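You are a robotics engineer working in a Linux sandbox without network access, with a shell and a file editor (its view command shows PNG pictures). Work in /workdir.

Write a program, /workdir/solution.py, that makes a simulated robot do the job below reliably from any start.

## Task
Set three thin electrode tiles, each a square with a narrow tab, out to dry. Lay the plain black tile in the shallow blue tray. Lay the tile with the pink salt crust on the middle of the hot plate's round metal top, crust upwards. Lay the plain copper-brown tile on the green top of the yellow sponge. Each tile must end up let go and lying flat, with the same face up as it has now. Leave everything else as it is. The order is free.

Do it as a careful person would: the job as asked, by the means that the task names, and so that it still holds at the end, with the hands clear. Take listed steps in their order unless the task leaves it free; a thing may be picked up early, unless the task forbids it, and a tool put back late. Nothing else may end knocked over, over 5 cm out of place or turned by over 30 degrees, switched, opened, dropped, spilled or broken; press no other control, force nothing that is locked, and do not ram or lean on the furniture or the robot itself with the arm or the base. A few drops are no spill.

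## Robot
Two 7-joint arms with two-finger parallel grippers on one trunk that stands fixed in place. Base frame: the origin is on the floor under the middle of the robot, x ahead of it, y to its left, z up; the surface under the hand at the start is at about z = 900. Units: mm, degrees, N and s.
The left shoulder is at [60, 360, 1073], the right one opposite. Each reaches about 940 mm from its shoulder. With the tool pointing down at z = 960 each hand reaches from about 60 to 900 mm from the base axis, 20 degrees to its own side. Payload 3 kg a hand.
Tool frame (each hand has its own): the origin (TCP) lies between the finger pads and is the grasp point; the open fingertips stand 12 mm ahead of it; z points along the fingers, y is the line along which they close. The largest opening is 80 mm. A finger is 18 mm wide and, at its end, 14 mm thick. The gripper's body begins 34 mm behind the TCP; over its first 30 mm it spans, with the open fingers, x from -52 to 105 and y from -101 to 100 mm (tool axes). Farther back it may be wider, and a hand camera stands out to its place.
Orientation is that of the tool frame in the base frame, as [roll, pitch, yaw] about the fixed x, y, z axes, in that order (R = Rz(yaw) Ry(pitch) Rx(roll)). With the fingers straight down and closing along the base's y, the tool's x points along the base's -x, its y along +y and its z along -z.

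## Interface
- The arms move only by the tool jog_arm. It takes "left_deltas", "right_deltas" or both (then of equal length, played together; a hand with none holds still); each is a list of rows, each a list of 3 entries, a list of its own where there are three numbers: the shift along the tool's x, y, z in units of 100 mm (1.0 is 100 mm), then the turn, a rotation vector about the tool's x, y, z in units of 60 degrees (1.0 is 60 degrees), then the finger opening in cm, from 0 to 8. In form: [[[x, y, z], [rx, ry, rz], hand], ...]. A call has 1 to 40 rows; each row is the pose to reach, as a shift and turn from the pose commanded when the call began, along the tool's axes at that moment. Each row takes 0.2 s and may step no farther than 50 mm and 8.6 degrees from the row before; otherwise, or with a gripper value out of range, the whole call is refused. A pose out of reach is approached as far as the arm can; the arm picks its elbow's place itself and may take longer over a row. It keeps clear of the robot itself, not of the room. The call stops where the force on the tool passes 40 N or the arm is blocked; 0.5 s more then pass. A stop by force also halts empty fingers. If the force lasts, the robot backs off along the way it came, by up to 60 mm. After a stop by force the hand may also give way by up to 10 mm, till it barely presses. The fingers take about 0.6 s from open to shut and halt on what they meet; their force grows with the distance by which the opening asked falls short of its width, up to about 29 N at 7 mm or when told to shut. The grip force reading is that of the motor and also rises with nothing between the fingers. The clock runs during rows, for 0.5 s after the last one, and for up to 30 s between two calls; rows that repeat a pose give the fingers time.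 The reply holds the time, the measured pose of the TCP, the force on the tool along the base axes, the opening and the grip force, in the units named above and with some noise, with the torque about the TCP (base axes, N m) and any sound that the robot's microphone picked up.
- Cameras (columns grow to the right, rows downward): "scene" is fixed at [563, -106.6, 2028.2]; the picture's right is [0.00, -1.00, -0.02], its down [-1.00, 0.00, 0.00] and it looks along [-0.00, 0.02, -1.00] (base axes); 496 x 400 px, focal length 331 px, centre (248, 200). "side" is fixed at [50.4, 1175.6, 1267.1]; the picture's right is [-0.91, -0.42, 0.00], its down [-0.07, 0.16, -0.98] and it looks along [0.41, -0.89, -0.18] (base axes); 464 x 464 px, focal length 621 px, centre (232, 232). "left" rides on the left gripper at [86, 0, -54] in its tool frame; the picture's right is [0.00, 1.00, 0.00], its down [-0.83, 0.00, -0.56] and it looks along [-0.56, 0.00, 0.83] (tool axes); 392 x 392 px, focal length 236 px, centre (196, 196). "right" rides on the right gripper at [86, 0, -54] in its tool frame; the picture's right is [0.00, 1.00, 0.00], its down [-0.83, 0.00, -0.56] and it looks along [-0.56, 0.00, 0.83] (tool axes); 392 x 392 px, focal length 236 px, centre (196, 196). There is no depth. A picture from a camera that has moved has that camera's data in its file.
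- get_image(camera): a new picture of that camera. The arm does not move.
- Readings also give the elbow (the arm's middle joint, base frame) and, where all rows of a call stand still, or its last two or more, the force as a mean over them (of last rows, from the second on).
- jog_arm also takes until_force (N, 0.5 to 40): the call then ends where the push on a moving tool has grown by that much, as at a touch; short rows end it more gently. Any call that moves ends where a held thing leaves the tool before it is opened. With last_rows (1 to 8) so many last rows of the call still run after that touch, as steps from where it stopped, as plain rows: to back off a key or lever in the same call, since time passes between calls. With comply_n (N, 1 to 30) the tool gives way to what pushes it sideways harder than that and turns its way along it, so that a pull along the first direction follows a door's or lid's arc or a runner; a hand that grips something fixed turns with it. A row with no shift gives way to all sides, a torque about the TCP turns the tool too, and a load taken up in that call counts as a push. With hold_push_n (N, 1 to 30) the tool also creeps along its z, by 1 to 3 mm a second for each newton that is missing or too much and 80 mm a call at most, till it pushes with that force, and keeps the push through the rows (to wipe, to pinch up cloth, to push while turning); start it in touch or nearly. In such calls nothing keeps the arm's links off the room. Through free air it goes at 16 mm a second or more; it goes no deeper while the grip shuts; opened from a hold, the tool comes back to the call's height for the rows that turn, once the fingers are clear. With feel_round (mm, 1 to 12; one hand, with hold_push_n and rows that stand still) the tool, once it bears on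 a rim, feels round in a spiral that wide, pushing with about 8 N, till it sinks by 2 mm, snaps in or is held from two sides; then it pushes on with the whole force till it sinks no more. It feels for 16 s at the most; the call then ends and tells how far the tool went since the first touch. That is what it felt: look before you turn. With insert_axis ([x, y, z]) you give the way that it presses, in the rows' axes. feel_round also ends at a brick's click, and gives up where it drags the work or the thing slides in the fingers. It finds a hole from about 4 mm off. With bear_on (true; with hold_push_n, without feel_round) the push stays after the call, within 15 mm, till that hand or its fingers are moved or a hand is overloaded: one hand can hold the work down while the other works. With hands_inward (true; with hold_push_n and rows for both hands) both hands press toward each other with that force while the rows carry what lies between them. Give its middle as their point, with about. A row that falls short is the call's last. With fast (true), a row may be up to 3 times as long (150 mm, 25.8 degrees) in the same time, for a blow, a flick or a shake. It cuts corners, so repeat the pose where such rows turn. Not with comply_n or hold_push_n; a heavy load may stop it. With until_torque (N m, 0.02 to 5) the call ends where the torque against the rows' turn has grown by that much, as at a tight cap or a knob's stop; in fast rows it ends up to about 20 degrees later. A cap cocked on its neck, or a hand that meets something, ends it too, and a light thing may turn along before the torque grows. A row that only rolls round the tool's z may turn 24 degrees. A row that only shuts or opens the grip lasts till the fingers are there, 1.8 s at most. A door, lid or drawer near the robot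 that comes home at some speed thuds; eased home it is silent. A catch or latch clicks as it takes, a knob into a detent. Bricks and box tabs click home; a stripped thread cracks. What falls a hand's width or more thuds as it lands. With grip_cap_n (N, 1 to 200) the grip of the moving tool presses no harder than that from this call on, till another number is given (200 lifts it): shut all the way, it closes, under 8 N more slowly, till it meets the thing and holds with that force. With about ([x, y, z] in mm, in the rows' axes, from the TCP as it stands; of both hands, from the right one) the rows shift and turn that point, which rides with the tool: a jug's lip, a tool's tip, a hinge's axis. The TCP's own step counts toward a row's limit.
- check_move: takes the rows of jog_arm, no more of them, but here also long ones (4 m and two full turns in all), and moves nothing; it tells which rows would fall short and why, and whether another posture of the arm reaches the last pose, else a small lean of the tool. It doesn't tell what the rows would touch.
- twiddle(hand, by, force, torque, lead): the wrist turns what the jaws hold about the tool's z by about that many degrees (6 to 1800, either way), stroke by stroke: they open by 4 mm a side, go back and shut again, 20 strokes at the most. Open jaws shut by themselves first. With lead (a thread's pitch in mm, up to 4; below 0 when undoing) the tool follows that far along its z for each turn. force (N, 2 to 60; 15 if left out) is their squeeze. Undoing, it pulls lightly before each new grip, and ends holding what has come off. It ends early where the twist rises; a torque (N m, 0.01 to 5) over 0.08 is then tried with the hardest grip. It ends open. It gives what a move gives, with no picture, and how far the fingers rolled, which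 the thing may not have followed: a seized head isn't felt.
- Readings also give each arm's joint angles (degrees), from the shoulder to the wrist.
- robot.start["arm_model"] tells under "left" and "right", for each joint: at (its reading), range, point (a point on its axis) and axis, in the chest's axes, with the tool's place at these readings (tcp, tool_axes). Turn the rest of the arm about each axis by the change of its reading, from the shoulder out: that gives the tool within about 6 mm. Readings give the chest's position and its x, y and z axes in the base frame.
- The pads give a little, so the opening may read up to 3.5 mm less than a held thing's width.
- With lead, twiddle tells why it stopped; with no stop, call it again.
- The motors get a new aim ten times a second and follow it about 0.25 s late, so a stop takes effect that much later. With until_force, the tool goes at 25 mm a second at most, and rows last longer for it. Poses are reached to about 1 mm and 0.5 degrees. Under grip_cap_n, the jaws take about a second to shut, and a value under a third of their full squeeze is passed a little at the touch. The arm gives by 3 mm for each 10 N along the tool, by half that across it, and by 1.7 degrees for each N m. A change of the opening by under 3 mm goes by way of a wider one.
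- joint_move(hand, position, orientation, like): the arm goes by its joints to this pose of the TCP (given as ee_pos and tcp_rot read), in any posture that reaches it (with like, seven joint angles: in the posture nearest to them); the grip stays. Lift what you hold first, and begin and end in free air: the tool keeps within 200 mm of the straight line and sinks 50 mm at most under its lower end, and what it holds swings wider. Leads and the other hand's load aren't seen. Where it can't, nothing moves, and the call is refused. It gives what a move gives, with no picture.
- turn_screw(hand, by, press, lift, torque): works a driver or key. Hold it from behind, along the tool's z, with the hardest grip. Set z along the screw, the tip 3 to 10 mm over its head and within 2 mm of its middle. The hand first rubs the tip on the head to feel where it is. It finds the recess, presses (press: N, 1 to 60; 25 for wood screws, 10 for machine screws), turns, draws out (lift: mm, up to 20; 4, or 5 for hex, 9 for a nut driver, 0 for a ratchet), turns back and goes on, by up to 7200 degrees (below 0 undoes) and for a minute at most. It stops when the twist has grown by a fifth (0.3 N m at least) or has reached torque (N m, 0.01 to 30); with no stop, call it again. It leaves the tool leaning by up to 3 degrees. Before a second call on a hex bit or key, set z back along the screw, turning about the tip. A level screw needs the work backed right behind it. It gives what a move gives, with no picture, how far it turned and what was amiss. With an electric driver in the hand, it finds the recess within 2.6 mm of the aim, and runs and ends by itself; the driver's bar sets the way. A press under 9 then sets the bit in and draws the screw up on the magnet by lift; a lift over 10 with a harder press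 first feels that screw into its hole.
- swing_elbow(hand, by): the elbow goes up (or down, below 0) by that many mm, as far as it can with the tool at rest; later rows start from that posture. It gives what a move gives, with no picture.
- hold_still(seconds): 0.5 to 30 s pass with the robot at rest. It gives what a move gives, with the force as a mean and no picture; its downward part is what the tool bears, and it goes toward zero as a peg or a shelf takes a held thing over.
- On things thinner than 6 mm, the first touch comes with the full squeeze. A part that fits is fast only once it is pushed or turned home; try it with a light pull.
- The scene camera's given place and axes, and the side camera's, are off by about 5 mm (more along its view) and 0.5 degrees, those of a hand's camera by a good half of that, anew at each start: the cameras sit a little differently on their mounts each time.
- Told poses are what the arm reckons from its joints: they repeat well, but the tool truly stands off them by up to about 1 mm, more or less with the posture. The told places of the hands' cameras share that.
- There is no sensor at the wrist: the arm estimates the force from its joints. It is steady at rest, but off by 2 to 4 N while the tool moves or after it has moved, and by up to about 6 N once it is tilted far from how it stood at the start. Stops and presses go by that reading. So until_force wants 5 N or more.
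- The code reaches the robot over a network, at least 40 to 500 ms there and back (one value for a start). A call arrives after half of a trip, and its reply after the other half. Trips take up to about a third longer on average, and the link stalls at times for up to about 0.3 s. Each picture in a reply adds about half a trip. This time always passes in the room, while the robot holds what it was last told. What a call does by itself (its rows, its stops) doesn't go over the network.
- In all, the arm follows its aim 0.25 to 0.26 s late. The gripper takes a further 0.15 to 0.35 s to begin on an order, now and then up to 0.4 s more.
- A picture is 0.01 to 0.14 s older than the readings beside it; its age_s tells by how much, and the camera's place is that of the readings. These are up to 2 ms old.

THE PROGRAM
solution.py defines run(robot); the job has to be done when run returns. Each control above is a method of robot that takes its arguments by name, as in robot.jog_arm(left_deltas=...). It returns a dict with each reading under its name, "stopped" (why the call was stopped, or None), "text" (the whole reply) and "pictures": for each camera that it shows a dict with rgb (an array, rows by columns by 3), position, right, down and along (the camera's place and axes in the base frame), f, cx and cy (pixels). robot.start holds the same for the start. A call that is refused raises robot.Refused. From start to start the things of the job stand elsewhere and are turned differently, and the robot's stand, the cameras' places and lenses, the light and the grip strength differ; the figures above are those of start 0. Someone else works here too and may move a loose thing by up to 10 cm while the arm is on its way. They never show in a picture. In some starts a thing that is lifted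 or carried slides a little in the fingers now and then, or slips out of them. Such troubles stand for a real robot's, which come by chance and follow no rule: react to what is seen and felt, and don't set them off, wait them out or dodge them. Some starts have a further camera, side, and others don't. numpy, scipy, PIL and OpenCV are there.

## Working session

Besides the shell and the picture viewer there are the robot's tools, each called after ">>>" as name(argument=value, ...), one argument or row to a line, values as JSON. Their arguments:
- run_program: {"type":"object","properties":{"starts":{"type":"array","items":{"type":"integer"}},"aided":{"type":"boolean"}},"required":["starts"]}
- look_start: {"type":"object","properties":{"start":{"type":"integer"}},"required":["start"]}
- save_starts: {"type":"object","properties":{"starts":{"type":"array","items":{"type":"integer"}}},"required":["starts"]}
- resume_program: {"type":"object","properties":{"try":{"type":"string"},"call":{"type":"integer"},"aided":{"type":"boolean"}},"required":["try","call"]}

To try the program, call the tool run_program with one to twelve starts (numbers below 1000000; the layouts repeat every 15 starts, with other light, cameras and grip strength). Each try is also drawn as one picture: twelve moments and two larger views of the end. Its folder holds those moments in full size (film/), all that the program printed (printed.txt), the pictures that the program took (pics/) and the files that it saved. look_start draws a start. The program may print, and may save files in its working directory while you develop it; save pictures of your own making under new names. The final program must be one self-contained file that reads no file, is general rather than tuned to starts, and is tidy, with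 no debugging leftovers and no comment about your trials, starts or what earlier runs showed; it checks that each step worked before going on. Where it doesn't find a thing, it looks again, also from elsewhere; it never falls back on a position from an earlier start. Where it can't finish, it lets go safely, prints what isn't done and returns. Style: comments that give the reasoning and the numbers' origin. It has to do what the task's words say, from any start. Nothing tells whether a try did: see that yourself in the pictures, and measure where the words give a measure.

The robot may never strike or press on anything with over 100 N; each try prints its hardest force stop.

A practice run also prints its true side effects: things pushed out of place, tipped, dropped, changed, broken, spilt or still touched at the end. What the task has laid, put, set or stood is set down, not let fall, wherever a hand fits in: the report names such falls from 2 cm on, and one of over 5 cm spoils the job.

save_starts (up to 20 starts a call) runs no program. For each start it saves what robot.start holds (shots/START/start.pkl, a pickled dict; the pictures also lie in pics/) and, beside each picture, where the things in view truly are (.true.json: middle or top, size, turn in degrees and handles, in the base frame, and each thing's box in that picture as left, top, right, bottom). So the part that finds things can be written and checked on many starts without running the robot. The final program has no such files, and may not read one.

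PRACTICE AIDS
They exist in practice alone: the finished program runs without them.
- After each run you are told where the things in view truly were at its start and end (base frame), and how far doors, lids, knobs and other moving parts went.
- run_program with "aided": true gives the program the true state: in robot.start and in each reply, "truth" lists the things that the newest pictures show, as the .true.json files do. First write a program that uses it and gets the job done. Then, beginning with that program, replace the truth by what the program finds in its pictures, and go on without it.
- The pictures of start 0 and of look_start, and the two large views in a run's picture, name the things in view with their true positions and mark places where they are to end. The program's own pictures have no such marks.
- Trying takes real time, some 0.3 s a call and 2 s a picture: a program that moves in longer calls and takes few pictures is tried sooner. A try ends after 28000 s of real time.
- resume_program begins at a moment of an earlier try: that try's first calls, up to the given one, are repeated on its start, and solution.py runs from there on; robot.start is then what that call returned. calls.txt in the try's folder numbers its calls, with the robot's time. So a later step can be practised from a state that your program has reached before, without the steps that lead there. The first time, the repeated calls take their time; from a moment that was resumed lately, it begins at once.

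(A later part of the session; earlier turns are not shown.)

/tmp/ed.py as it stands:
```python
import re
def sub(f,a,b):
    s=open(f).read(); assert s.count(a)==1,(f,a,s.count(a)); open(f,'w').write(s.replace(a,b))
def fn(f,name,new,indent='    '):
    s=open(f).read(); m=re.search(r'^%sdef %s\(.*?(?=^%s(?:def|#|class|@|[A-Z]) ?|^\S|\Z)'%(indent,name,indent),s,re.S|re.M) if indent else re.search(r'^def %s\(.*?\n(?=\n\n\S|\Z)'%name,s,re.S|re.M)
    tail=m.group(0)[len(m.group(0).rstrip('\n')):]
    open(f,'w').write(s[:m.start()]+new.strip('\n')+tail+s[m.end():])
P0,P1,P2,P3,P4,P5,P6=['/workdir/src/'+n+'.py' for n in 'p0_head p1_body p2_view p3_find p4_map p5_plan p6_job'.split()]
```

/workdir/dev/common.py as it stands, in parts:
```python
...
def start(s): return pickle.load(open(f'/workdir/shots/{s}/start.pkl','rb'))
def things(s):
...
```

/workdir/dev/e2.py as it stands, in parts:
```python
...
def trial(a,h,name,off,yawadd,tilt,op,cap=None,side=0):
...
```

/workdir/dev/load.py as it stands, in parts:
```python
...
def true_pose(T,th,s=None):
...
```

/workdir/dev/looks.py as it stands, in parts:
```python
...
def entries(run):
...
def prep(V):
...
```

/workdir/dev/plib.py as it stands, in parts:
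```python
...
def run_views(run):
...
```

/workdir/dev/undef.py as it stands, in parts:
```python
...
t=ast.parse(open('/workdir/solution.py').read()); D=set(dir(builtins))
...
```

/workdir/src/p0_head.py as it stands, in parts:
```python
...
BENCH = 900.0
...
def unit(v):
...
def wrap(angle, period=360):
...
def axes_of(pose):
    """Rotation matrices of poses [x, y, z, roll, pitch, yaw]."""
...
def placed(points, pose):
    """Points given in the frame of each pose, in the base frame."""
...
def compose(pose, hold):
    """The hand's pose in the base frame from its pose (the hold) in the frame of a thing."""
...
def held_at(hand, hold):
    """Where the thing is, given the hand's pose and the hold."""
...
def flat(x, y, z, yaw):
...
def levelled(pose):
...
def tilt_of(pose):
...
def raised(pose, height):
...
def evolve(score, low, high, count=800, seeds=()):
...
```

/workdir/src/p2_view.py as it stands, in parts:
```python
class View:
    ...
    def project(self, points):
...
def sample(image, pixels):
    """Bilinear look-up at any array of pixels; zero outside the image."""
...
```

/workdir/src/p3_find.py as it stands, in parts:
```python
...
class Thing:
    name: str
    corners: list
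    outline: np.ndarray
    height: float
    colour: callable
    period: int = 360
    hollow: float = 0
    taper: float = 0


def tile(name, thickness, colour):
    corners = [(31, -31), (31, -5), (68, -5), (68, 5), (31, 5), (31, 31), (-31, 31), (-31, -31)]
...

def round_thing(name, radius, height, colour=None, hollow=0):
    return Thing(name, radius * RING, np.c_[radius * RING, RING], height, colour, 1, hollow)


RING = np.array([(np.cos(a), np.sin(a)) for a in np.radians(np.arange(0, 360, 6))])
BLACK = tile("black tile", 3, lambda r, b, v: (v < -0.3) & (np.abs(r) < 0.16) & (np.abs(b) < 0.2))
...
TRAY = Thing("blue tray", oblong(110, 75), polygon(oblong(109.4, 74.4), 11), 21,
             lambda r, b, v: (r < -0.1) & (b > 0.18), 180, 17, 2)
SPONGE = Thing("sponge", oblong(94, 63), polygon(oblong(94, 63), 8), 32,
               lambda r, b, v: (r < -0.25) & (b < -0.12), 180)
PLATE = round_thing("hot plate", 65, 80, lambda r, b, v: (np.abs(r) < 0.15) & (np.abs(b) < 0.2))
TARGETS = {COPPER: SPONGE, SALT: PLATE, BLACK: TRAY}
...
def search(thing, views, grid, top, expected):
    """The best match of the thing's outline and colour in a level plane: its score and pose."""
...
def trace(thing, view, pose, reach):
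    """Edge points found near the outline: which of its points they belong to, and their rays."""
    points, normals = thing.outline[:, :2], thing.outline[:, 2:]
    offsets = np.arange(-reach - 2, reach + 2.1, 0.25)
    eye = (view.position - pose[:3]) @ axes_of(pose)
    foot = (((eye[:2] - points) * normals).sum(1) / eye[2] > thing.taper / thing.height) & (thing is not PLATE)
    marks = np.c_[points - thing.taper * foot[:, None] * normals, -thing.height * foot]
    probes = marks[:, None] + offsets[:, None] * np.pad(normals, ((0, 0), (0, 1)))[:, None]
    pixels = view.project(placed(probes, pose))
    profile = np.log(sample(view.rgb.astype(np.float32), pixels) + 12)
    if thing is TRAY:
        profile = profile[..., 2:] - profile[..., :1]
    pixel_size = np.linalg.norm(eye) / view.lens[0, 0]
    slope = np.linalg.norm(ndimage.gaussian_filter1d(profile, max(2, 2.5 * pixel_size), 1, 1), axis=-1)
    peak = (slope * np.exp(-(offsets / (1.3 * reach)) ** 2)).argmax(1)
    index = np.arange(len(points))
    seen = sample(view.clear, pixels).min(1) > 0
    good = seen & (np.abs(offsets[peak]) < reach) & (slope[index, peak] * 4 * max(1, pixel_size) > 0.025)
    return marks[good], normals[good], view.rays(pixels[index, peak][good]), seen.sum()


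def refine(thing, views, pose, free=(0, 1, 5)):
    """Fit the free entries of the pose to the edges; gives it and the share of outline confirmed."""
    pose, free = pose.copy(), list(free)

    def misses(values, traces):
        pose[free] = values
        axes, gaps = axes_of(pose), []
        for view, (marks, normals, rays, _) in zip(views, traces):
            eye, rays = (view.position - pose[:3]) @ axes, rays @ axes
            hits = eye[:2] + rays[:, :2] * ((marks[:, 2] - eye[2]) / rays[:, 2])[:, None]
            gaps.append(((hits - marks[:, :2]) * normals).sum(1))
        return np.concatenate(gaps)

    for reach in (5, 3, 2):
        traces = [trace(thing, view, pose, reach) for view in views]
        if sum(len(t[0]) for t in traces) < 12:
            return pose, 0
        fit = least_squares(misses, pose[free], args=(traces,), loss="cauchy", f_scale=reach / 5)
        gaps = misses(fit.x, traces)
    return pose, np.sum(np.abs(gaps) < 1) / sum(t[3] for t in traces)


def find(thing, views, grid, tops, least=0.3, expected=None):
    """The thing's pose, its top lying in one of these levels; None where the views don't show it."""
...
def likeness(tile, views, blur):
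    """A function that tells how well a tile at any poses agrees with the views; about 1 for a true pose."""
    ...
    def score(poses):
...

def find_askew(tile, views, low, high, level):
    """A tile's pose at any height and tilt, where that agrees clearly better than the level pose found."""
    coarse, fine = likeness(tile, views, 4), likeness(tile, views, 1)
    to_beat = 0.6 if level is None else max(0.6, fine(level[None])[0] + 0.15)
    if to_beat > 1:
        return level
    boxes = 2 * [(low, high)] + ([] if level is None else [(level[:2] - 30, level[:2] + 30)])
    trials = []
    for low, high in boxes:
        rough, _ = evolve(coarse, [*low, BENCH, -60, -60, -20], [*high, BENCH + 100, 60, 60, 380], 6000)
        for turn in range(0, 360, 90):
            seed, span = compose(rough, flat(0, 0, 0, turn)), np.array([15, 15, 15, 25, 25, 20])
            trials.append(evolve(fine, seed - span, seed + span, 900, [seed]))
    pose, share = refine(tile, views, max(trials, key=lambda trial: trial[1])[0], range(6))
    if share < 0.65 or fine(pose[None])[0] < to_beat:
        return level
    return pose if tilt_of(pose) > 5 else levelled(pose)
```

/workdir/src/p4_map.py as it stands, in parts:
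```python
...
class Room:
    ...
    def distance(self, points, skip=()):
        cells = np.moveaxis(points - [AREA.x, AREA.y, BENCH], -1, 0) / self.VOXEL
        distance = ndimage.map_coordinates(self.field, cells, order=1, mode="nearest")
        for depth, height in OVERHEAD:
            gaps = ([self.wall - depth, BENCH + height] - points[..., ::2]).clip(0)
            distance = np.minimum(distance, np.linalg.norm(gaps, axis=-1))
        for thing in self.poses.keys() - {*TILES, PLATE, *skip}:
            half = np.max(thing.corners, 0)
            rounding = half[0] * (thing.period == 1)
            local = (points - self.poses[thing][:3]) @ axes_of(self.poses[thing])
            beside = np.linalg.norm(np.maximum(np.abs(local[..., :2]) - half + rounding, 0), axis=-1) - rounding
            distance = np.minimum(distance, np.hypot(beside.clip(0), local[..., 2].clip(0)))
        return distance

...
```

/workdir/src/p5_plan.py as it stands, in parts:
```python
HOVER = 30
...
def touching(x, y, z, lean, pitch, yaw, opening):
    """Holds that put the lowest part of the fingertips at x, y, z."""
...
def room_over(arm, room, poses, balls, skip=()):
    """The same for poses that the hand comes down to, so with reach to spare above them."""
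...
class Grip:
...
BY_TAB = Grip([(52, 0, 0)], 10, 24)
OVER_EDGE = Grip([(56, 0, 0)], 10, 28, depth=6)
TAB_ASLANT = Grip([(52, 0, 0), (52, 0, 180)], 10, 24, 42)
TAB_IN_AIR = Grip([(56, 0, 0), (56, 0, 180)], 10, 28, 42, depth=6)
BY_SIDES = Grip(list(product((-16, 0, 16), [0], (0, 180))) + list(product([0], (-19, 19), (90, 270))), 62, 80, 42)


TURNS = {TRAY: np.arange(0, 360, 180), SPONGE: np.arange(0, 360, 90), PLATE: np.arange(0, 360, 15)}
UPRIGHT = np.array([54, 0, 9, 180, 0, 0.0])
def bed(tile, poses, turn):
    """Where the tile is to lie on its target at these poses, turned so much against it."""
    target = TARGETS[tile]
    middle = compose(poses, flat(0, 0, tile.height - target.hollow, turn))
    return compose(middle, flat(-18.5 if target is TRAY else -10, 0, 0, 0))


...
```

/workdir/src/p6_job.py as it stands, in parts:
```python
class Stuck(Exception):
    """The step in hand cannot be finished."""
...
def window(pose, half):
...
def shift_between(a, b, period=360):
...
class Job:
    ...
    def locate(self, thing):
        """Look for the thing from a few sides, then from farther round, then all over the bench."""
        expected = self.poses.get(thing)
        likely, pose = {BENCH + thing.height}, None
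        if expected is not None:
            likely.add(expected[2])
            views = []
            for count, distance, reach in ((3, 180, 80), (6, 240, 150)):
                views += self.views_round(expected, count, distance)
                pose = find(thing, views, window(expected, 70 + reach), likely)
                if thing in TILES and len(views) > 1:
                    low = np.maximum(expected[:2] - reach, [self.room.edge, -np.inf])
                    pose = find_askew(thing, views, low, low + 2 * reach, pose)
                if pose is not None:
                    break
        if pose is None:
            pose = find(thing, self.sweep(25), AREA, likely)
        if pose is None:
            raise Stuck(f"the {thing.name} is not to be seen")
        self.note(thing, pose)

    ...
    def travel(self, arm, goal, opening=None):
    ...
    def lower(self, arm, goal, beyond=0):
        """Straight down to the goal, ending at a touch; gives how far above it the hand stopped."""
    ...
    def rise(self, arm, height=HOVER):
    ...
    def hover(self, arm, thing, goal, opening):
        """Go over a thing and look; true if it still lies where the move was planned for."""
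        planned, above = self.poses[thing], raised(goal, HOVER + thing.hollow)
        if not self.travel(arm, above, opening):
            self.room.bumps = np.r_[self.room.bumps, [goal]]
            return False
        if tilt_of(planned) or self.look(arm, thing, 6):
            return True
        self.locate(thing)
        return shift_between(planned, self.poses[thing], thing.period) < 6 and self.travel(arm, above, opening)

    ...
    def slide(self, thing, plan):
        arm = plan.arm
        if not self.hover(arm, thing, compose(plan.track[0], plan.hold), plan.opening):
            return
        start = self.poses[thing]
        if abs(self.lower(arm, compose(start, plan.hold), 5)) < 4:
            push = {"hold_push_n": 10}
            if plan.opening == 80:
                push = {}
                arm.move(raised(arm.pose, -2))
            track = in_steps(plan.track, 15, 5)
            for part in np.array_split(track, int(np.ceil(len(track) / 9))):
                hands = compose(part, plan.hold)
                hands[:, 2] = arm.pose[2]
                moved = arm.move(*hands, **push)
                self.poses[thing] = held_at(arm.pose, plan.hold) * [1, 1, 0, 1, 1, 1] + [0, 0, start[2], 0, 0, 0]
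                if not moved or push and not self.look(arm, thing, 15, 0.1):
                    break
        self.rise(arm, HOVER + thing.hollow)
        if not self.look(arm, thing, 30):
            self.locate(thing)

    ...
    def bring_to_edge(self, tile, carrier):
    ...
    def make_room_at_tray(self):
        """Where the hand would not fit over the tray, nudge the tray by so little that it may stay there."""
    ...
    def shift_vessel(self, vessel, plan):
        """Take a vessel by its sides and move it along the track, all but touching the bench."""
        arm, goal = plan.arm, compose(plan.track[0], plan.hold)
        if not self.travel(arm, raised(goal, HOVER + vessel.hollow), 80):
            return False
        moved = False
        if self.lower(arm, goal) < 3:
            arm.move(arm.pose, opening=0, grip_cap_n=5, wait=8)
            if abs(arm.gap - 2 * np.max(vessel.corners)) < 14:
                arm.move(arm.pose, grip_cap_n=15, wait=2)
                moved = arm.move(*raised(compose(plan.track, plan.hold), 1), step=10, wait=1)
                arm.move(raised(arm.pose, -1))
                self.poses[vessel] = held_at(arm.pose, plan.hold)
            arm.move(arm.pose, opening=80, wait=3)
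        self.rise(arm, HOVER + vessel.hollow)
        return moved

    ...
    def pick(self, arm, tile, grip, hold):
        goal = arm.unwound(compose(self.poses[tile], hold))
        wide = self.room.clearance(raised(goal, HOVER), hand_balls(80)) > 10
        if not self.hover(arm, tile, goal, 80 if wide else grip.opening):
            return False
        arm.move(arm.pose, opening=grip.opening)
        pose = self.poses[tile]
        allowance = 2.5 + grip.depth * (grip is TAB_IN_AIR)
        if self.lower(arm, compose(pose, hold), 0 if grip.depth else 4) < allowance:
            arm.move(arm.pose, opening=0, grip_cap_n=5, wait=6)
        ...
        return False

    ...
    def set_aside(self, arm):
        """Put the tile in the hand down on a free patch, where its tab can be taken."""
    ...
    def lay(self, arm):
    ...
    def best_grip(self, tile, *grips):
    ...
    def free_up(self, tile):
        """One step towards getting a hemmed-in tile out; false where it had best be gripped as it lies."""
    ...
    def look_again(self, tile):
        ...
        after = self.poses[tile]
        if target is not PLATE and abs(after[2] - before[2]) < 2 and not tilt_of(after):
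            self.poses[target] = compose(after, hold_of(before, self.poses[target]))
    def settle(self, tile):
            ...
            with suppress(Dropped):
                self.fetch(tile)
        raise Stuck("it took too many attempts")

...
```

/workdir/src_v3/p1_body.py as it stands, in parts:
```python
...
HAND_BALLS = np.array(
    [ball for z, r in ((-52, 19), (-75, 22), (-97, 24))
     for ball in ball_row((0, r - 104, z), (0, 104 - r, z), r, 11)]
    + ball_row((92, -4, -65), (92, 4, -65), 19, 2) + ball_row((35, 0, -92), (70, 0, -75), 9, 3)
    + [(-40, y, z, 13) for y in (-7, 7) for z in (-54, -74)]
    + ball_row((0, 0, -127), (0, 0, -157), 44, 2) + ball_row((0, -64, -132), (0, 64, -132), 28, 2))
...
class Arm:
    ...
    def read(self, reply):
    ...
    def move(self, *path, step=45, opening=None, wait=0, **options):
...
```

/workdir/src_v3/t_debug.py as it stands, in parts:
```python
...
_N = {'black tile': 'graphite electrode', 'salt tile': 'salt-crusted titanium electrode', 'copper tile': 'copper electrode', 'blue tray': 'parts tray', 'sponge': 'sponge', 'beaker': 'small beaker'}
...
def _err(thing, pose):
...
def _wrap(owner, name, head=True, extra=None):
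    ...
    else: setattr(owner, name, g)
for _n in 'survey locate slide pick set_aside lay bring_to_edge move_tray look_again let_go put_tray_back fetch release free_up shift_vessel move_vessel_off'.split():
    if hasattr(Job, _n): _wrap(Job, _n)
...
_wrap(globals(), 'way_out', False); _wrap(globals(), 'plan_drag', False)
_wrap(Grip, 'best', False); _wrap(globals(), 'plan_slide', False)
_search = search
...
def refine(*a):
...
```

```bash
cd /workdir; cat dev/looks.py dev/t7.py /tmp/v2.py dev/odd.sh dev/lg.sh; ls; ls tries 2>/dev/null | head -3; grep -l "left the tool" -r --include=log.txt . | head -20
```

```text
from load import *
N={t.name:t for t in S.THINGS}
def entries(run):
    for n,name,vs,g,r,t in pickle.load(open(f'/workdir/runs/{run}/looks.pkl','rb')):
        V=[]
        for rgb,m,c,p,l,grey in vs:
            v=S.View.__new__(S.View); v.rgb,v.matrix,v.clear,v.position,v.lens,v.grey=rgb,m,c,p,l,grey; V.append(v)
        th=N[name]; tp=None
        if t:
            tp=true_pose({t['name']:t},th)
            if th in S.TILES: tp[2]=t['centre'][2]+th.height/2
        yield n,th,V,S.Grid(*g[:4]),g[4],g[5],r,tp
def prep(V):
    for v in V: v.edges=S.edges(v)
    return V
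def err(th,r,tp): return None if r is None else round(float(S.shift_between(r,tp,th.period)),1)
from t6 import *
for run in sys.argv[1:]:
    T=truth(run); edge=pickle.load(open(f'/workdir/runs/{run}/room.pkl','rb'))[0]
    for n,th,V,g,tops,r,tp in cases(run):
        t=T[n,th.name]
        if not t: continue
        prep(V); half=g.shape[0]; c=np.array([g.x+half,g.y+half]); reach=half-70; t0=time.time()
        r=S.find(th,V,g,tops if len(tops)<5 else [900+th.height])
        low=np.maximum(c-reach,[edge,-np.inf]); q=S.find_askew(th,V,low,low+2*reach,r); f=S.likeness(th,V,1)
        d=lambda p:'None' if p is None else report(th,p,t)+' f%.2f'%f(p[None])[0]
        print(run,n,th.name,len(V),'| level',d(r),'|','same' if q is r else 'ASKEW '+d(q),'| %.0fs'%(time.time()-t0),flush=True)
import sys; sys.path.insert(0,'/workdir/dev')
from tilt import *
ims=[]
for f in sorted(glob.glob('/workdir/runs/02[0-5]*/looks.pkl')):
    run=f.split('/')[-2]
    for n,th,V,g,tops,a,r,tp in entries(run):
        if th is S.SPONGE and len(V)==1 and tp is not None:
            e=None if r is None else np.linalg.norm((r-tp)[:2])
            if e is not None and e>3 or e is None and np.linalg.norm(a[1][:2]-tp[:2])<10:
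                v=V[0]; im=v.rgb.copy(); im[v.clear==0]=im[v.clear==0]//2+[60,0,60]
                if r is not None: cv2.polylines(im,[np.int32(v.project(S.placed(np.pad(np.array(th.corners,float),((0,0),(0,1))),r))*8)],True,(255,0,0),1,cv2.LINE_AA,3)
                ims.append(im); print(run,n,e)
ims=(ims+[ims[0]*0]*4)[:4]; save(np.hstack(ims))
#!/bin/bash
# anomalies of runs
for r in "$@"; do echo "== $r"; python - $r <<'P'
import sys,re
last=''
for l in open('/workdir/runs/%s/log.txt'%sys.argv[1]):
    t=re.sub(' +',' ',l.rstrip()).replace(' 0 0 ',' ').replace(' 180 0 ',' ').replace(' 180 -0 ',' ')
    m=re.search(r'err (\S+) (\S+) (\S+)',t); bad=False
    if m:
        x,y,a=map(float,m.groups()); bad=max(abs(x),abs(y))>(3.5 if 'inhand' in t else 5) or (abs(a)>5 and 'sponge' not in t)
    m=re.search(r'tilt (\S+)',t)
    if m and m.group(1)!='None' and float(m.group(1))>4: bad=True
    m=re.search(r'lower .* = (\S+)',t)
    if m and abs(float(m.group(1)))>2.4: bad=True
    if 'CHECK' in t:
        t=re.sub(r'left hand would fall short: row [0-9, ]*|right hand would fall short: row [0-9, ]*|row \d+: ','',t)
        if 'CHECK' in last: continue
    if bad or re.search(r'STOP|NONE|go .*False|CHECK|Trace|Error|let_go|move_vessel|shift_v|move_tray|set_aside|pick |room ',t): print(t[:125])
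    last=t
P
done
#!/bin/bash
# lg.sh run from to
awk -v a=${2:-0} -v b=${3:-99999} '$1>=a && $1<=b' /workdir/runs/$1/log.txt | grep -v "go .* = True\|best grip\|JOINT\|plan_slide\|  = True\|inhand" | sed 's/  */ /g; s/ 0 0 / /; s/ 180 -\?0 / /' | cut -c1-${W:-140}
__pycache__
build.sh
dev
names.py
pics
runs
shots
solution.py
src
src_v1
src_v2
src_v3
start0
tbl.py
./runs/025_start2/log.txt
./runs/014_start17/log.txt
./runs/024_start8/log.txt
./runs/014_start23/log.txt
./runs/020_start36/log.txt
./runs/006_start15/log.txt
./runs/025_start13/log.txt
./runs/018_start14/log.txt
./runs/005_start0/log.txt
./runs/020_start31/log.txt
./runs/020_start44/log.txt
./runs/015_start24/log.txt
```

```bash
cd /workdir; for r in 014_start17 024_start8 014_start23 020_start36 018_start14 020_start31 020_start44 015_start24; do echo == $r; grep -B5 -A1 "left the tool" runs/$r/log.txt | sed 's/  */ /g' | cut -c1-110 | grep -v "best grip" | head -7; done; cat dev/load.py; head -30 dev/tilt.py
```

```text
== 014_start17
 841 pick l salt grip10/6 [56 0 5 180 -0 180]
 848 go l [273 107 936 180 0 -5] = True q4 167
 848 refine salt 1 #166 [329 103 901 0 0 176] 0.79 err 1.0 -0.0 -0.3 z900.0
 851 lower l [274 107 906 180 0 -4] 0 = 0.00 None
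 859 STOP stopped in row 3 (left hand): the held thing left the tool; the commanded pose is now the 
 860 locate salt
== 024_start8
 656 pick l black grip10/0 [52 -0 9 180 -0 0]
 660 go l [401 96 942 180 0 241] = True q4 149
 660 find black 1 #106 1.16 1.00 [427 143 903 0 0 241] err 1.9 3.9 0.3 z901.0
 668 lower l [402 97 912 180 0 241] 4 = 0.50 touch
 671 STOP stopped in row 3 (left hand): the held thing left the tool; the commanded pose is now the 
 673 = True 
== 014_start23
 344 refine salt 1 #73 [280 56 901 0 0 177] 0.77 err -1.1 -0.9 -0.1 z900.0
 348 lower l [224 59 906 180 0 -3] 0 = -0.20 None
 354 holding l grip10/6 = True 8.8
 354 = True 
 354 lay l grip10/6
 356 STOP stopped in row 10 (left hand): the held thing left the tool; the commanded pose is now the
 356 go l [583 350 1006 180 0 0] = False q4 147
== 020_start36
 804 go l [171 -112 936 180 0 175] = True q4 139
 804 find salt 1 #93 0.54 0.88 [226 -116 901 0 0 176] err -0.0 -1.8 -0.3 z900.0
 810 lower l [171 -112 906 180 0 176] 0 = 0.10 None
 817 = True 
 817 lay l
 821 STOP stopped in row 18 (left hand): the held thing left the tool; the commanded pose is now the
 824 locate salt
== 018_start14
 803 pick r copper grip10/6 [56 -0 5 180 0 0]
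 807 go r [172 -36 936 180 0 176] = True q4 159
 807 find copper 1 #130 0.71 0.69 [224 -39 901 0 0 177] err -4.4 -0.0 0.8 z900.0
 813 lower r [168 -36 906 180 0 177] 0 = -0.30 None
 820 STOP stopped in row 3 (right hand): the held thing left the tool; the commanded pose is now the
 823 locate copper
--
== 020_start31
1262 = True 
1262 lay r
1264 go r [296 213 947 180 0 156] = True q4 110
1264 inhand err -1.1 0.8 0.1 z937.0 exp z936.8 tilt 0 gap 8.8
1264 find blue 1 #143 0.52 1.00 [279 221 921 0 0 156] err -1.3 0.8 -0.6 z911.0
1269 STOP stopped in row 7 (right hand): the held thing left the tool; the commanded pose is now the
1272 locate black
== 020_start44
 339 go l [179 -29 936 180 0 193] = True q4 151
 339 find copper 1 #64 0.72 0.99 [234 -16 901 0 0 193] err 1.0 -2.1 0.0 z900.0
 346 lower l [179 -29 906 180 0 193] 0 = 0.40 None
 353 = True 
 353 lay l
 356 STOP stopped in row 11 (left hand): the held thing left the tool; the commanded pose is now the
 359 locate copper
== 015_start24
 165 refine black 1 #41 [698 6 903 0 0 260] 0.65/0.63 err 0.3 -1.2 0.3 z901.0
 173 lower r [724 2 912 180 -2 350] 4 = 0.45 touch
 180 holding r grip62/0 = True 60.9
 180 = True 
 180 set_aside r grip62/0
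 184 STOP stopped in row 11 (right hand): the held thing left the tool; the commanded pose is now th
 184 go r [361 -3 929 180 -2 380] = False q4 100
import sys,pickle,glob,time,numpy as np,cv2
sys.path.insert(0,'/workdir/dev')
from common import off,things,save
import types
def lib(*parts):
    m=types.ModuleType('S'); sys.modules['S']=m
    fs=sorted(glob.glob('/workdir/src/p*.py'))
    for f in fs: exec(compile(open(f).read(),f,'exec'),m.__dict__)
    return m
S=lib()
def survey(s,cal=True):
    f=sorted(glob.glob(f'/workdir/runs/*_start{s}/survey.pkl'))[-1]
    st,P=pickle.load(open(f,'rb')); V={h:[S.View(p[3],S.finger_shapes(p[1],p[2])) for p in P if p[0]==h] for h in S.HANDS}
    if cal:
        import os
        c=f.replace('/workdir/runs/','/tmp/cal_').replace('/survey','')
        if os.path.exists(c): M=pickle.load(open(c,'rb'))
        else: M={h:S.calibrate(V[h]) for h in V}; pickle.dump(M,open(c,'wb'))
        for h in V:
            for v in V[h]: v.correct(M[h])
    for h in V:
        grey=np.median(np.concatenate([v.rgb[v.clear>0][::50] for v in V[h]]),0)
        for v in V[h]: v.grey=grey; v.edges=S.edges(v)
    return st,V['left']+V['right'],S.View([p for p in P if p[0]=='scene'][0][3])

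def true_pose(T,th,s=None):
    n={S.BLACK:'graphite electrode',S.SALT:'salt-crusted titanium electrode',S.COPPER:'copper electrode',S.TRAY:'parts tray',S.SPONGE:'sponge',S.PLATE:'hot plate'}[th]
    t=T.get(n); 
    if th is S.PLATE: return S.flat(*(off(s)+[730,400,980]),0)
    c=np.array(t['centre'],float)
    if th is S.SPONGE: k=np.array(t['corners']); d=k[2]-k[1]; d2=k[1]-k[0]; d=max(d,d2,key=lambda d:np.hypot(*d[:2])); return S.flat(c[0],c[1],932,np.degrees(np.arctan2(d[1],d[0])))
    if th is S.TRAY: return S.flat(c[0],c[1],922,t['yaw'])
    y=t['yaw']-90; return S.flat(c[0]-18.5*np.cos(np.radians(y)),c[1]-18.5*np.sin(np.radians(y)),900+th.height,y)
from plib import *
from looks import entries, prep
def cases(run,least=2):
    for n,th,V,g,tops,a,r,tp in entries(run):
        if th in S.TILES and len(V)>=least: yield n,th,V,g,tops,r,tp
def truth(run):
    return {(p[0],p[1]):p[5] for p in pickle.load(open(f'/workdir/runs/{run}/looks.pkl','rb'))}
if __name__=='__main__':
  for run in sys.argv[1:]:
    T=truth(run)
    for n,th,V,g,tops,r,tp in cases(run):
        t=T[n,th.name]
        if t and (t.get('tilt',0)>3 or t['centre'][2]>910): print(run,n,th.name,len(V),t['centre'],t.get('yaw'),t.get('tilt'),r)
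```

```bash
cd /workdir; cat > /tmp/e1.py <<'E'
exec(open('/tmp/ed.py').read())
fn(P0,'tilt_of','''
def leans(pose):
    return np.hypot(*pose[3:5]) > 5
''','')
fn(P3,'find_askew','''
def find_askew(tile, views, low, high, level):
    """The best of a tile's level pose, if one was found, and of poses at any height and tilt; and its score."""
    coarse, fine = likeness(tile, views, 4), likeness(tile, views, 1)
    rivals = [] if level is None else [(fine(level[None])[0] + 0.15, level)]
    if rivals and rivals[0][0] > 1:
        return rivals[0]
    boxes = 2 * [(low, high)] + [(pose[:2] - 30, pose[:2] + 30) for _, pose in rivals]
    trials = []
    for low, high in boxes:
        rough, _ = evolve(coarse, [*low, BENCH, -60, -60, -20], [*high, BENCH + 100, 60, 60, 380], 6000)
        for turn in range(0, 360, 90):
            seed, span = compose(rough, flat(0, 0, 0, turn)), np.array([15, 15, 15, 25, 25, 20])
            trials.append(evolve(fine, seed - span, seed + span, 900, [seed]))
    best = max(trials, key=lambda trial: trial[1])[0]
    for seed, free, bonus in ((best, range(6), 0), (levelled(best), (0, 1, 2, 5), 0.1)):
        pose, share = refine(tile, views, seed, free)
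        if share > 0.65:
            rivals.append((fine(pose[None])[0] + bonus, pose if leans(pose) else levelled(pose)))
    return max(rivals, key=lambda rival: rival[0], default=(0, None))
''','')
sub(P6,'''            for count, distance, reach in ((3, 180, 80), (6, 240, 150)):
''','''            for count, distance, reach, least in ((3, 180, 80, 0.85), (6, 240, 150, 0.6)):
''')
sub(P6,'''                    pose = find_askew(thing, views, low, low + 2 * reach, pose)
''','''                    score, pose = find_askew(thing, views, low, low + 2 * reach, pose)
                    if score < least or leans(pose) and count == 3:
                        pose = None
''')
sub(P6,'if tilt_of(planned) or','if leans(planned) or')
sub(P6,'''self.poses[thing] = held_at(arm.pose, plan.hold) * [1, 1, 0, 1, 1, 1] + [0, 0, start[2], 0, 0, 0]''',
'''x, y, *_, yaw = held_at(arm.pose, plan.hold)
                self.poses[thing] = flat(x, y, start[2], yaw)''')
sub(P6,'self.poses[vessel] = held_at(arm.pose, plan.hold)','self.poses[vessel] = levelled(held_at(arm.pose, plan.hold))')
sub(P6,'not tilt_of(after)','not leans(after)')
fn(P6,'laid','''
    def miss(self, tile):
        """The way from the tile to the nearest of its beds on the target."""
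        misses = np.array([bed(tile, self.poses[TARGETS[tile]], turn) for turn in TURNS[TARGETS[tile]]]) - self.poses[tile]
        return misses[np.abs(wrap(misses[:, 5])).argmin(), :3]

    def laid(self, tile):
        miss = self.miss(tile)
        return not leans(self.poses[tile]) and abs(miss[2]) < 3 and np.linalg.norm(miss[:2]) < 12

    def perched(self, tile):
        return leans(self.poses[tile]) or self.poses[tile][2] > BENCH + tile.height + 3
''')
fn(P6,'fetch','''
    def nudge(self, tile):
        """Press on a perched tile and draw it a little: downhill, into its bed, or till its tab sticks out."""
        pose, miss = self.poses[tile], self.miss(tile)
        if leans(pose):
            way = 30 * unit(axes_of(pose)[:2, 2])
        else:
            way = miss[:2] if abs(miss[2]) < 3 else 25 * axes_of(pose)[:2, 0]
        spot = pose[:3] + 10 * unit(np.cross(axes_of(pose)[:, 2], [way[1], -way[0], 0]))
        way[0] = max(way[0], self.room.edge + 35 - pose[0])
        ends = np.array([spot, spot + [*way, 0]]).T

        def plan(arm):
            def hands(trials):
                return touching(*ends, 0, trials[..., :1], arm.middle + trials[..., 1:], 0)

            best, worth = evolve(lambda t: room_over(arm, self.room, hands(t), HAND_BALLS).min(1) - np.abs(t[:, 0]) / 8,
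                                 [-35, -160], [35, 160], 300)
            return worth, arm, hands(best)

        worth, arm, (first, last) = max(map(plan, self.arms), key=lambda option: option[0])
        if worth < -2:
            raise Stuck("there is no room for the hand round it")
        if self.travel(arm, raised(first, HOVER + 10), 0):
            if self.lower(arm, first, 8) < 15:
                arm.move(arm.pose + (last - first), step=1.5, hold_push_n=8)
            self.rise(arm, 50)
        self.locate(tile)

    def take_down(self, tile):
        """One step towards getting a tile that lies on or against something back to the bare bench."""
        worth, hold, arm, grip = self.best_grip(tile, TAB_IN_AIR, *[SIDES_IN_AIR] * (tile is BLACK))
        if worth > -2 and self.pick(arm, tile, grip, hold):
            self.set_aside(arm)
        elif self.perched(tile) and not self.laid(tile):
            self.nudge(tile)

    def fetch(self, tile):
        """One step towards having a tile that lies on the bench on its target."""
        if tile is BLACK:
            self.make_room_at_tray()
        carrier, grip = self.carrier(tile), BY_TAB if tile is BLACK else OVER_EDGE
        if grip is OVER_EDGE:
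            self.bring_to_edge(tile, carrier)
        worth, hold = grip.best(carrier, self.room, tile)
        if worth > 15 or grip is OVER_EDGE:
            if self.pick(carrier, tile, grip, hold):
                self.lay(carrier)
            return
        worth, hold, arm, grip = self.best_grip(tile, BY_SIDES, TAB_ASLANT)
        if worth < 10 and self.free_up(tile):
            return
        if worth < -2:
            raise Stuck("there is no room for the hand round it")
        if self.pick(arm, tile, grip, hold):
            self.set_aside(arm)
''')
sub(P6,'''                self.fetch(tile)
''','''                (self.take_down if self.perched(tile) else self.fetch)(tile)
''')
sub(P6,'allowance = 2.5 + grip.depth * (grip is TAB_IN_AIR)','allowance = 2.5 + grip.depth * self.perched(tile)')
sub(P5,'''TAB_IN_AIR = Grip([(56, 0, 0), (56, 0, 180)], 10, 28, 42, depth=6)
''','')
sub(P5,'''62, 80, 42)
''','''62, 80, 42)
TAB_IN_AIR = Grip([(56, 0, 0), (56, 0, 180)], 10, 24, 42, depth=6)
SIDES_IN_AIR = Grip(BY_SIDES.spots, 62, 80, 42, depth=4)
''')
sub(P5,'-18.5 if target is TRAY','-19 if target is TRAY')
sub(P4,'''            beside = np.linalg.norm(np.maximum(np.abs(local[..., :2]) - half + rounding, 0), axis=-1) - rounding
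''','''            outside = np.abs(local[..., :2]) - half + rounding
            beside = np.linalg.norm(outside.clip(0), axis=-1) - rounding
            if thing is TRAY:
                beside = np.maximum(beside, -4 - outside.max(-1))
''')
sub('/workdir/src/t_debug.py',"fetch release","fetch nudge take_down release")
sub('/workdir/src/t_debug.py',"_wrap(Grip, 'best', False)","_wrap(globals(), 'find_askew', False, lambda a, r: r[1] is not None and '%s tilt %s' % (_err(a[0], r[1]), _S['truth'].get(_N[a[0].name], {}).get('tilt')))\n_wrap(Grip, 'best', False)")
E
python /tmp/e1.py; grep -n tilt_of src/p*.py; ./build.sh t_slip.py; python dev/undef.py | tail -3
cat > /tmp/v3.py <<'E'
import sys; sys.path.insert(0,'/workdir/dev')
from tilt import *
# green boundary depth on the sponge's near sides, against truth
D=[];F=[]
for f in sorted(glob.glob('/workdir/runs/02[0-4]*/looks.pkl')):
    run=f.split('/')[-2]
    for n,th,V,g,tops,a,r,tp in entries(run):
        if th is S.SPONGE and tp is not None and r is not None:
          for v in V:
            pts,nr=th.outline[:,:2],th.outline[:,2:]; eye=(v.position-tp[:3])@S.axes_of(tp); k=((eye[:2]-pts)*nr).sum(1)/eye[2]
            off=np.arange(-10,20,.25); pr=np.c_[pts,0*k][:,None]+off[:,None]*np.pad(nr,((0,0),(0,1)))[:,None]
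            px=v.project(S.placed(pr,tp)); p=np.log(S.sample(v.rgb.astype('f'),px)+12); p=p[...,0]-p[...,1]
            sl=S.ndimage.gaussian_filter1d(p,2,1,1); ok=S.sample(v.clear,px).min(1)>0
            D+=list(zip(k[ok],off[sl.argmax(1)][ok],sl.max(1)[ok]))
D=np.array(D)
for a,b in zip([-1,-.5,-.2,0,.2,.4,.6,.8],[-.5,-.2,0,.2,.4,.6,.8,2]):
    m=(D[:,0]>=a)&(D[:,0]<b)
    if m.sum(): print(a,b,m.sum(),np.percentile(D[m,1],[10,50,90]),np.percentile(D[m,2],[10,50]).round(3))
E
python /tmp/v3.py
```

```text
undefined set()
attrs set()
unused {'__getattr__'}
-1 -0.5 102 [-3. -2.  2.] [0. 0.]
-0.5 -0.2 548 [-2. -0.  1.] [0. 0.]
-0.2 0 180 [-0.  0.  1.] [0. 0.]
0 0.2 59 [1. 1. 2.] [0. 0.]
0.2 0.4 40 [2. 2. 2.] [0. 0.]
0.4 0.6 336 [1. 2. 4.] [0. 0.]
0.6 0.8 24 [5. 5. 5.] [0. 0.]
0.8 2 16 [4. 5. 5.] [0. 0.]
```

```bash
cd /workdir; cat > /tmp/v4.py <<'E'
import sys; sys.path.insert(0,'/workdir/dev')
from tilt import *
np.set_printoptions(precision=1)
E={S.SPONGE:[],S.TRAY:[]}
for f in sorted(glob.glob('/workdir/runs/0[12]*/looks.pkl')):
    run=f.split('/')[-2]
    if run<'017' or run>'025': continue
    try: en=list(entries(run))
    except Exception as e: continue
    for n,th,V,g,tops,a,r,tp in en:
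        if th in E and tp is not None and len(V)==1 and np.linalg.norm(a[1][:2]-tp[:2])<20:
            q=S.find(th,prep(V),g,tops,*a); e=lambda p:99 if p is None else np.linalg.norm((p-tp)[:2])
            E[th].append((e(r),e(q)))
for th in E:
    e=np.array(E[th]); print(th.name,len(e),'old',np.percentile(e[:,0],[50,80,90,95,100]),'new',np.percentile(e[:,1],[50,80,90,95,100]),np.sort(e[:,1])[-6:])
E
cat > /tmp/e2.py <<'E'
exec(open('/tmp/ed.py').read())
sub(P3,'''    taper: float = 0
''','''    taper: float = 0
    flank: float = 999
    hue: tuple = ((1, 0, 0), (0, 1, 0), (0, 0, 1))
''')
sub(P3,'(b > 0.18), 180, 17, 2)','(b > 0.18), 180, hollow=17, taper=2, hue=[(-1, 0, 1)])')
sub(P3,'(b < -0.12), 180)','(b < -0.12), 180, flank=6, hue=[(1, -1, 0)])')
sub(P3,'''def round_thing(name, radius, height, colour=None, hollow=0):
    return Thing(name, radius * RING, np.c_[radius * RING, RING], height, colour, 1, hollow)''','''def round_thing(name, radius, height, colour=None, **more):
    return Thing(name, radius * RING, np.c_[radius * RING, RING], height, colour, 1, **more)''')
sub(P3,'(np.abs(r) < 0.15) & (np.abs(b) < 0.2))','(np.abs(r) < 0.15) & (np.abs(b) < 0.2), flank=0)')
sub(P3,'''    foot = (((eye[:2] - points) * normals).sum(1) / eye[2] > thing.taper / thing.height) & (thing is not PLATE)
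    marks = np.c_[points - thing.taper * foot[:, None] * normals, -thing.height * foot]
''','''    foot = ((eye[:2] - points) * normals).sum(1) / eye[2] > thing.taper / thing.height
    marks = np.c_[points - thing.taper * foot[:, None] * normals, -min(thing.height, thing.flank) * foot]
''')
sub(P3,'''pixels) + 12)
    if thing is TRAY:
        profile = profile[..., 2:] - profile[..., :1]
''','''pixels) + 12) @ np.transpose(thing.hue)
''')
sub(P3,'for reach in (5, 3, 2):','for reach in (12, 5, 3, 2)[thing is not SPONGE:]:')
E
python /tmp/e2.py; timeout 550 python /tmp/v4.py
```

```text
Traceback (most recent call last):
  File "/tmp/v4.py", line 11, in <module>
    if th in E and tp is not None and len(V)==1 and np.linalg.norm(a[1][:2]-tp[:2])<20:
                                                                   ~^^^
IndexError: tuple index out of range
```

```bash
cd /workdir; sed -i 's/len(V)==1 and np/len(V)==1 and len(a)>1 and np/' /tmp/v4.py; timeout 570 python /tmp/v4.py
```

```text
sponge 16 old [ 1.3  2.5  4.4 28.5 99. ] new [1.  1.7 2.  2.2 2.4] [1.4 1.6 1.7 1.8 2.1 2.4]
blue tray 71 old [1.3 1.9 2.1 2.4 2.9] new [1.2 1.9 2.1 2.4 2.9] [2.3 2.4 2.5 2.6 2.7 2.9]
```

```bash
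cd /workdir; cat dev/plib.py; ls runs | tail -32 | tr '\n' ' '
```

```text
from load import *
import world
from common import start
class Rob:
    def __init__(s,st): s.start=st
def setup(s,like=None):
    T=things(s); poses={th:true_pose(T,th,s) for th in (S.BLACK,S.SALT,S.COPPER,S.TRAY,S.SPONGE,S.PLATE)}
    R=S.Room.__new__(S.Room); R.poses=poses; R.bumps=np.full((1,6),9999.); R.edge,R.wall,R.heights,R.field,v=pickle.load(open(f'/tmp/room{s}.pkl','rb')); R.vessels={S.round_thing('beaker',r,h,hollow=22):p for r,h,p in v}
    return R,{h:S.Arm(Rob(start(s)),h) for h in S.HANDS}
def true_clear(arm,s,poses,opening):
    poses=np.atleast_2d(poses); B=S.hand_balls(opening); D,N=world.sdf(S.placed(B,poses),s,('table',),True); D=(D-B[:,3:4]).min((0,1))
    q,m=arm.chain.reach(poses); c,r=arm.chain.link_balls(q); D=np.minimum(D,(world.sdf(c,s,('table',),True)[0]-r[:,None]).min((0,1)))
    return '%.0f %s'%(D.min(),N[D.argmin()])
def true_room(s):
    T=things(s); poses={th:true_pose(T,th,s) for th in (S.BLACK,S.SALT,S.COPPER,S.TRAY,S.SPONGE,S.PLATE)}
    R=S.Room.__new__(S.Room); R.poses=poses; R.bumps=np.full((1,6),9999.); o=off(s); R.edge,R.wall=354+o[0],1110+o[0]
    P=S.AREA.places()-o[:2]; H=np.zeros(S.AREA.shape)
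    for x,y,r,h in world.CYL.values(): m=np.hypot(P[...,0]-x,P[...,1]-y)<r; H[m]=np.maximum(H[m],h)
    for n,(x0,x1,y0,y1,h) in world.BOX.items():
        m=(P[...,0]>=x0)&(P[...,0]<=x1)&(P[...,1]>=y0)&(P[...,1]<=y1); H[m]=np.maximum(H[m],h)
    R.heights=H; return fieldify(R),{h:S.Arm(Rob(start(s)),h) for h in S.HANDS}
def fieldify(R):
    free=S.ndimage.maximum_filter(R.heights,2)[::2,::2,None]<np.maximum(np.arange(0,420,4)-1,7); R.field=4*S.signed_distance(free); return R
def run_room(run):
    s=int(run.split('start')[1]); e,w,H,P=pickle.load(open(f'/workdir/runs/{run}/room.pkl','rb'))
    R=S.Room.__new__(S.Room); R.edge,R.wall=e,w; R.poses={t:P[t.name] for t in S.THINGS if t.name in P}; R.bumps=np.full((1,6),9999.); R.set_heights(np.float64(H))
    return R,{h:S.Arm(Rob(start(s%15)),h) for h in S.HANDS}
np.set_printoptions(suppress=True,linewidth=220,precision=0)
def run_views(run):
    V=[]
    for rgb,lens,told,pos,axes,m,c,grey in pickle.load(open(f'/workdir/runs/{run}/views.pkl','rb')):
        v=S.View.__new__(S.View); v.rgb,v.lens,v.told,v.position,v.axes,v.matrix,v.grey=rgb,lens,told,pos,axes,m,grey
        v.clear=np.unpackbits(c)[:rgb.shape[0]*rgb.shape[1]].reshape(rgb.shape[:2]); v.edges=S.edges(v); V.append(v)
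    return V
020_start34 020_start36 020_start40 020_start42 020_start44 021_start32 021_start33 021_start35 021_start37 021_start38 021_start39 021_start41 021_start43 021_start45 021_start51 022_start32 022_start35 022_start37 022_start38 022_start45 023_start33 023_start39 023_start41 023_start43 023_start46 023_start59 024_start12 024_start3 024_start8 025_start13 025_start2 025_start7 
```

```bash
cd /workdir; cat > /tmp/v5.py <<'E'
import sys; sys.path.insert(0,'/workdir/dev')
from tilt import *
o=[]
for f in sorted(glob.glob('/workdir/runs/02[0-5]*/looks.pkl')):
    run=f.split('/')[-2]; s=int(run.split('start')[1])
    try: V=run_views(run)[:40]
    except Exception: continue
    tp=true_pose(things(s%15),S.SPONGE,s%15)
    sc,p=S.search(S.SPONGE,V,S.window(tp,130),932,None); p,sh=S.refine(S.SPONGE,V,p)
    o.append('%d:%.2f/%.1f'%(s,sh,S.shift_between(p,tp,180)))
print(*o)
E
timeout 570 python /tmp/v5.py
```

```text
31:0.94/1.2 34:0.93/1.7 36:1.00/1.3 40:0.90/0.9 42:0.87/1.3 44:0.91/0.7 51:0.88/1.0 32:0.94/1.1 35:0.92/1.6 37:0.93/1.7 38:0.99/1.2 45:0.79/1.0 33:0.97/1.9 39:0.93/0.3 41:0.96/1.5 43:0.94/0.9 46:0.90/0.8 59:0.98/0.5 12:0.87/1.8 3:0.91/0.9 8:0.87/0.9 13:0.90/0.7 2:0.86/0.6 7:0.88/0.9
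```

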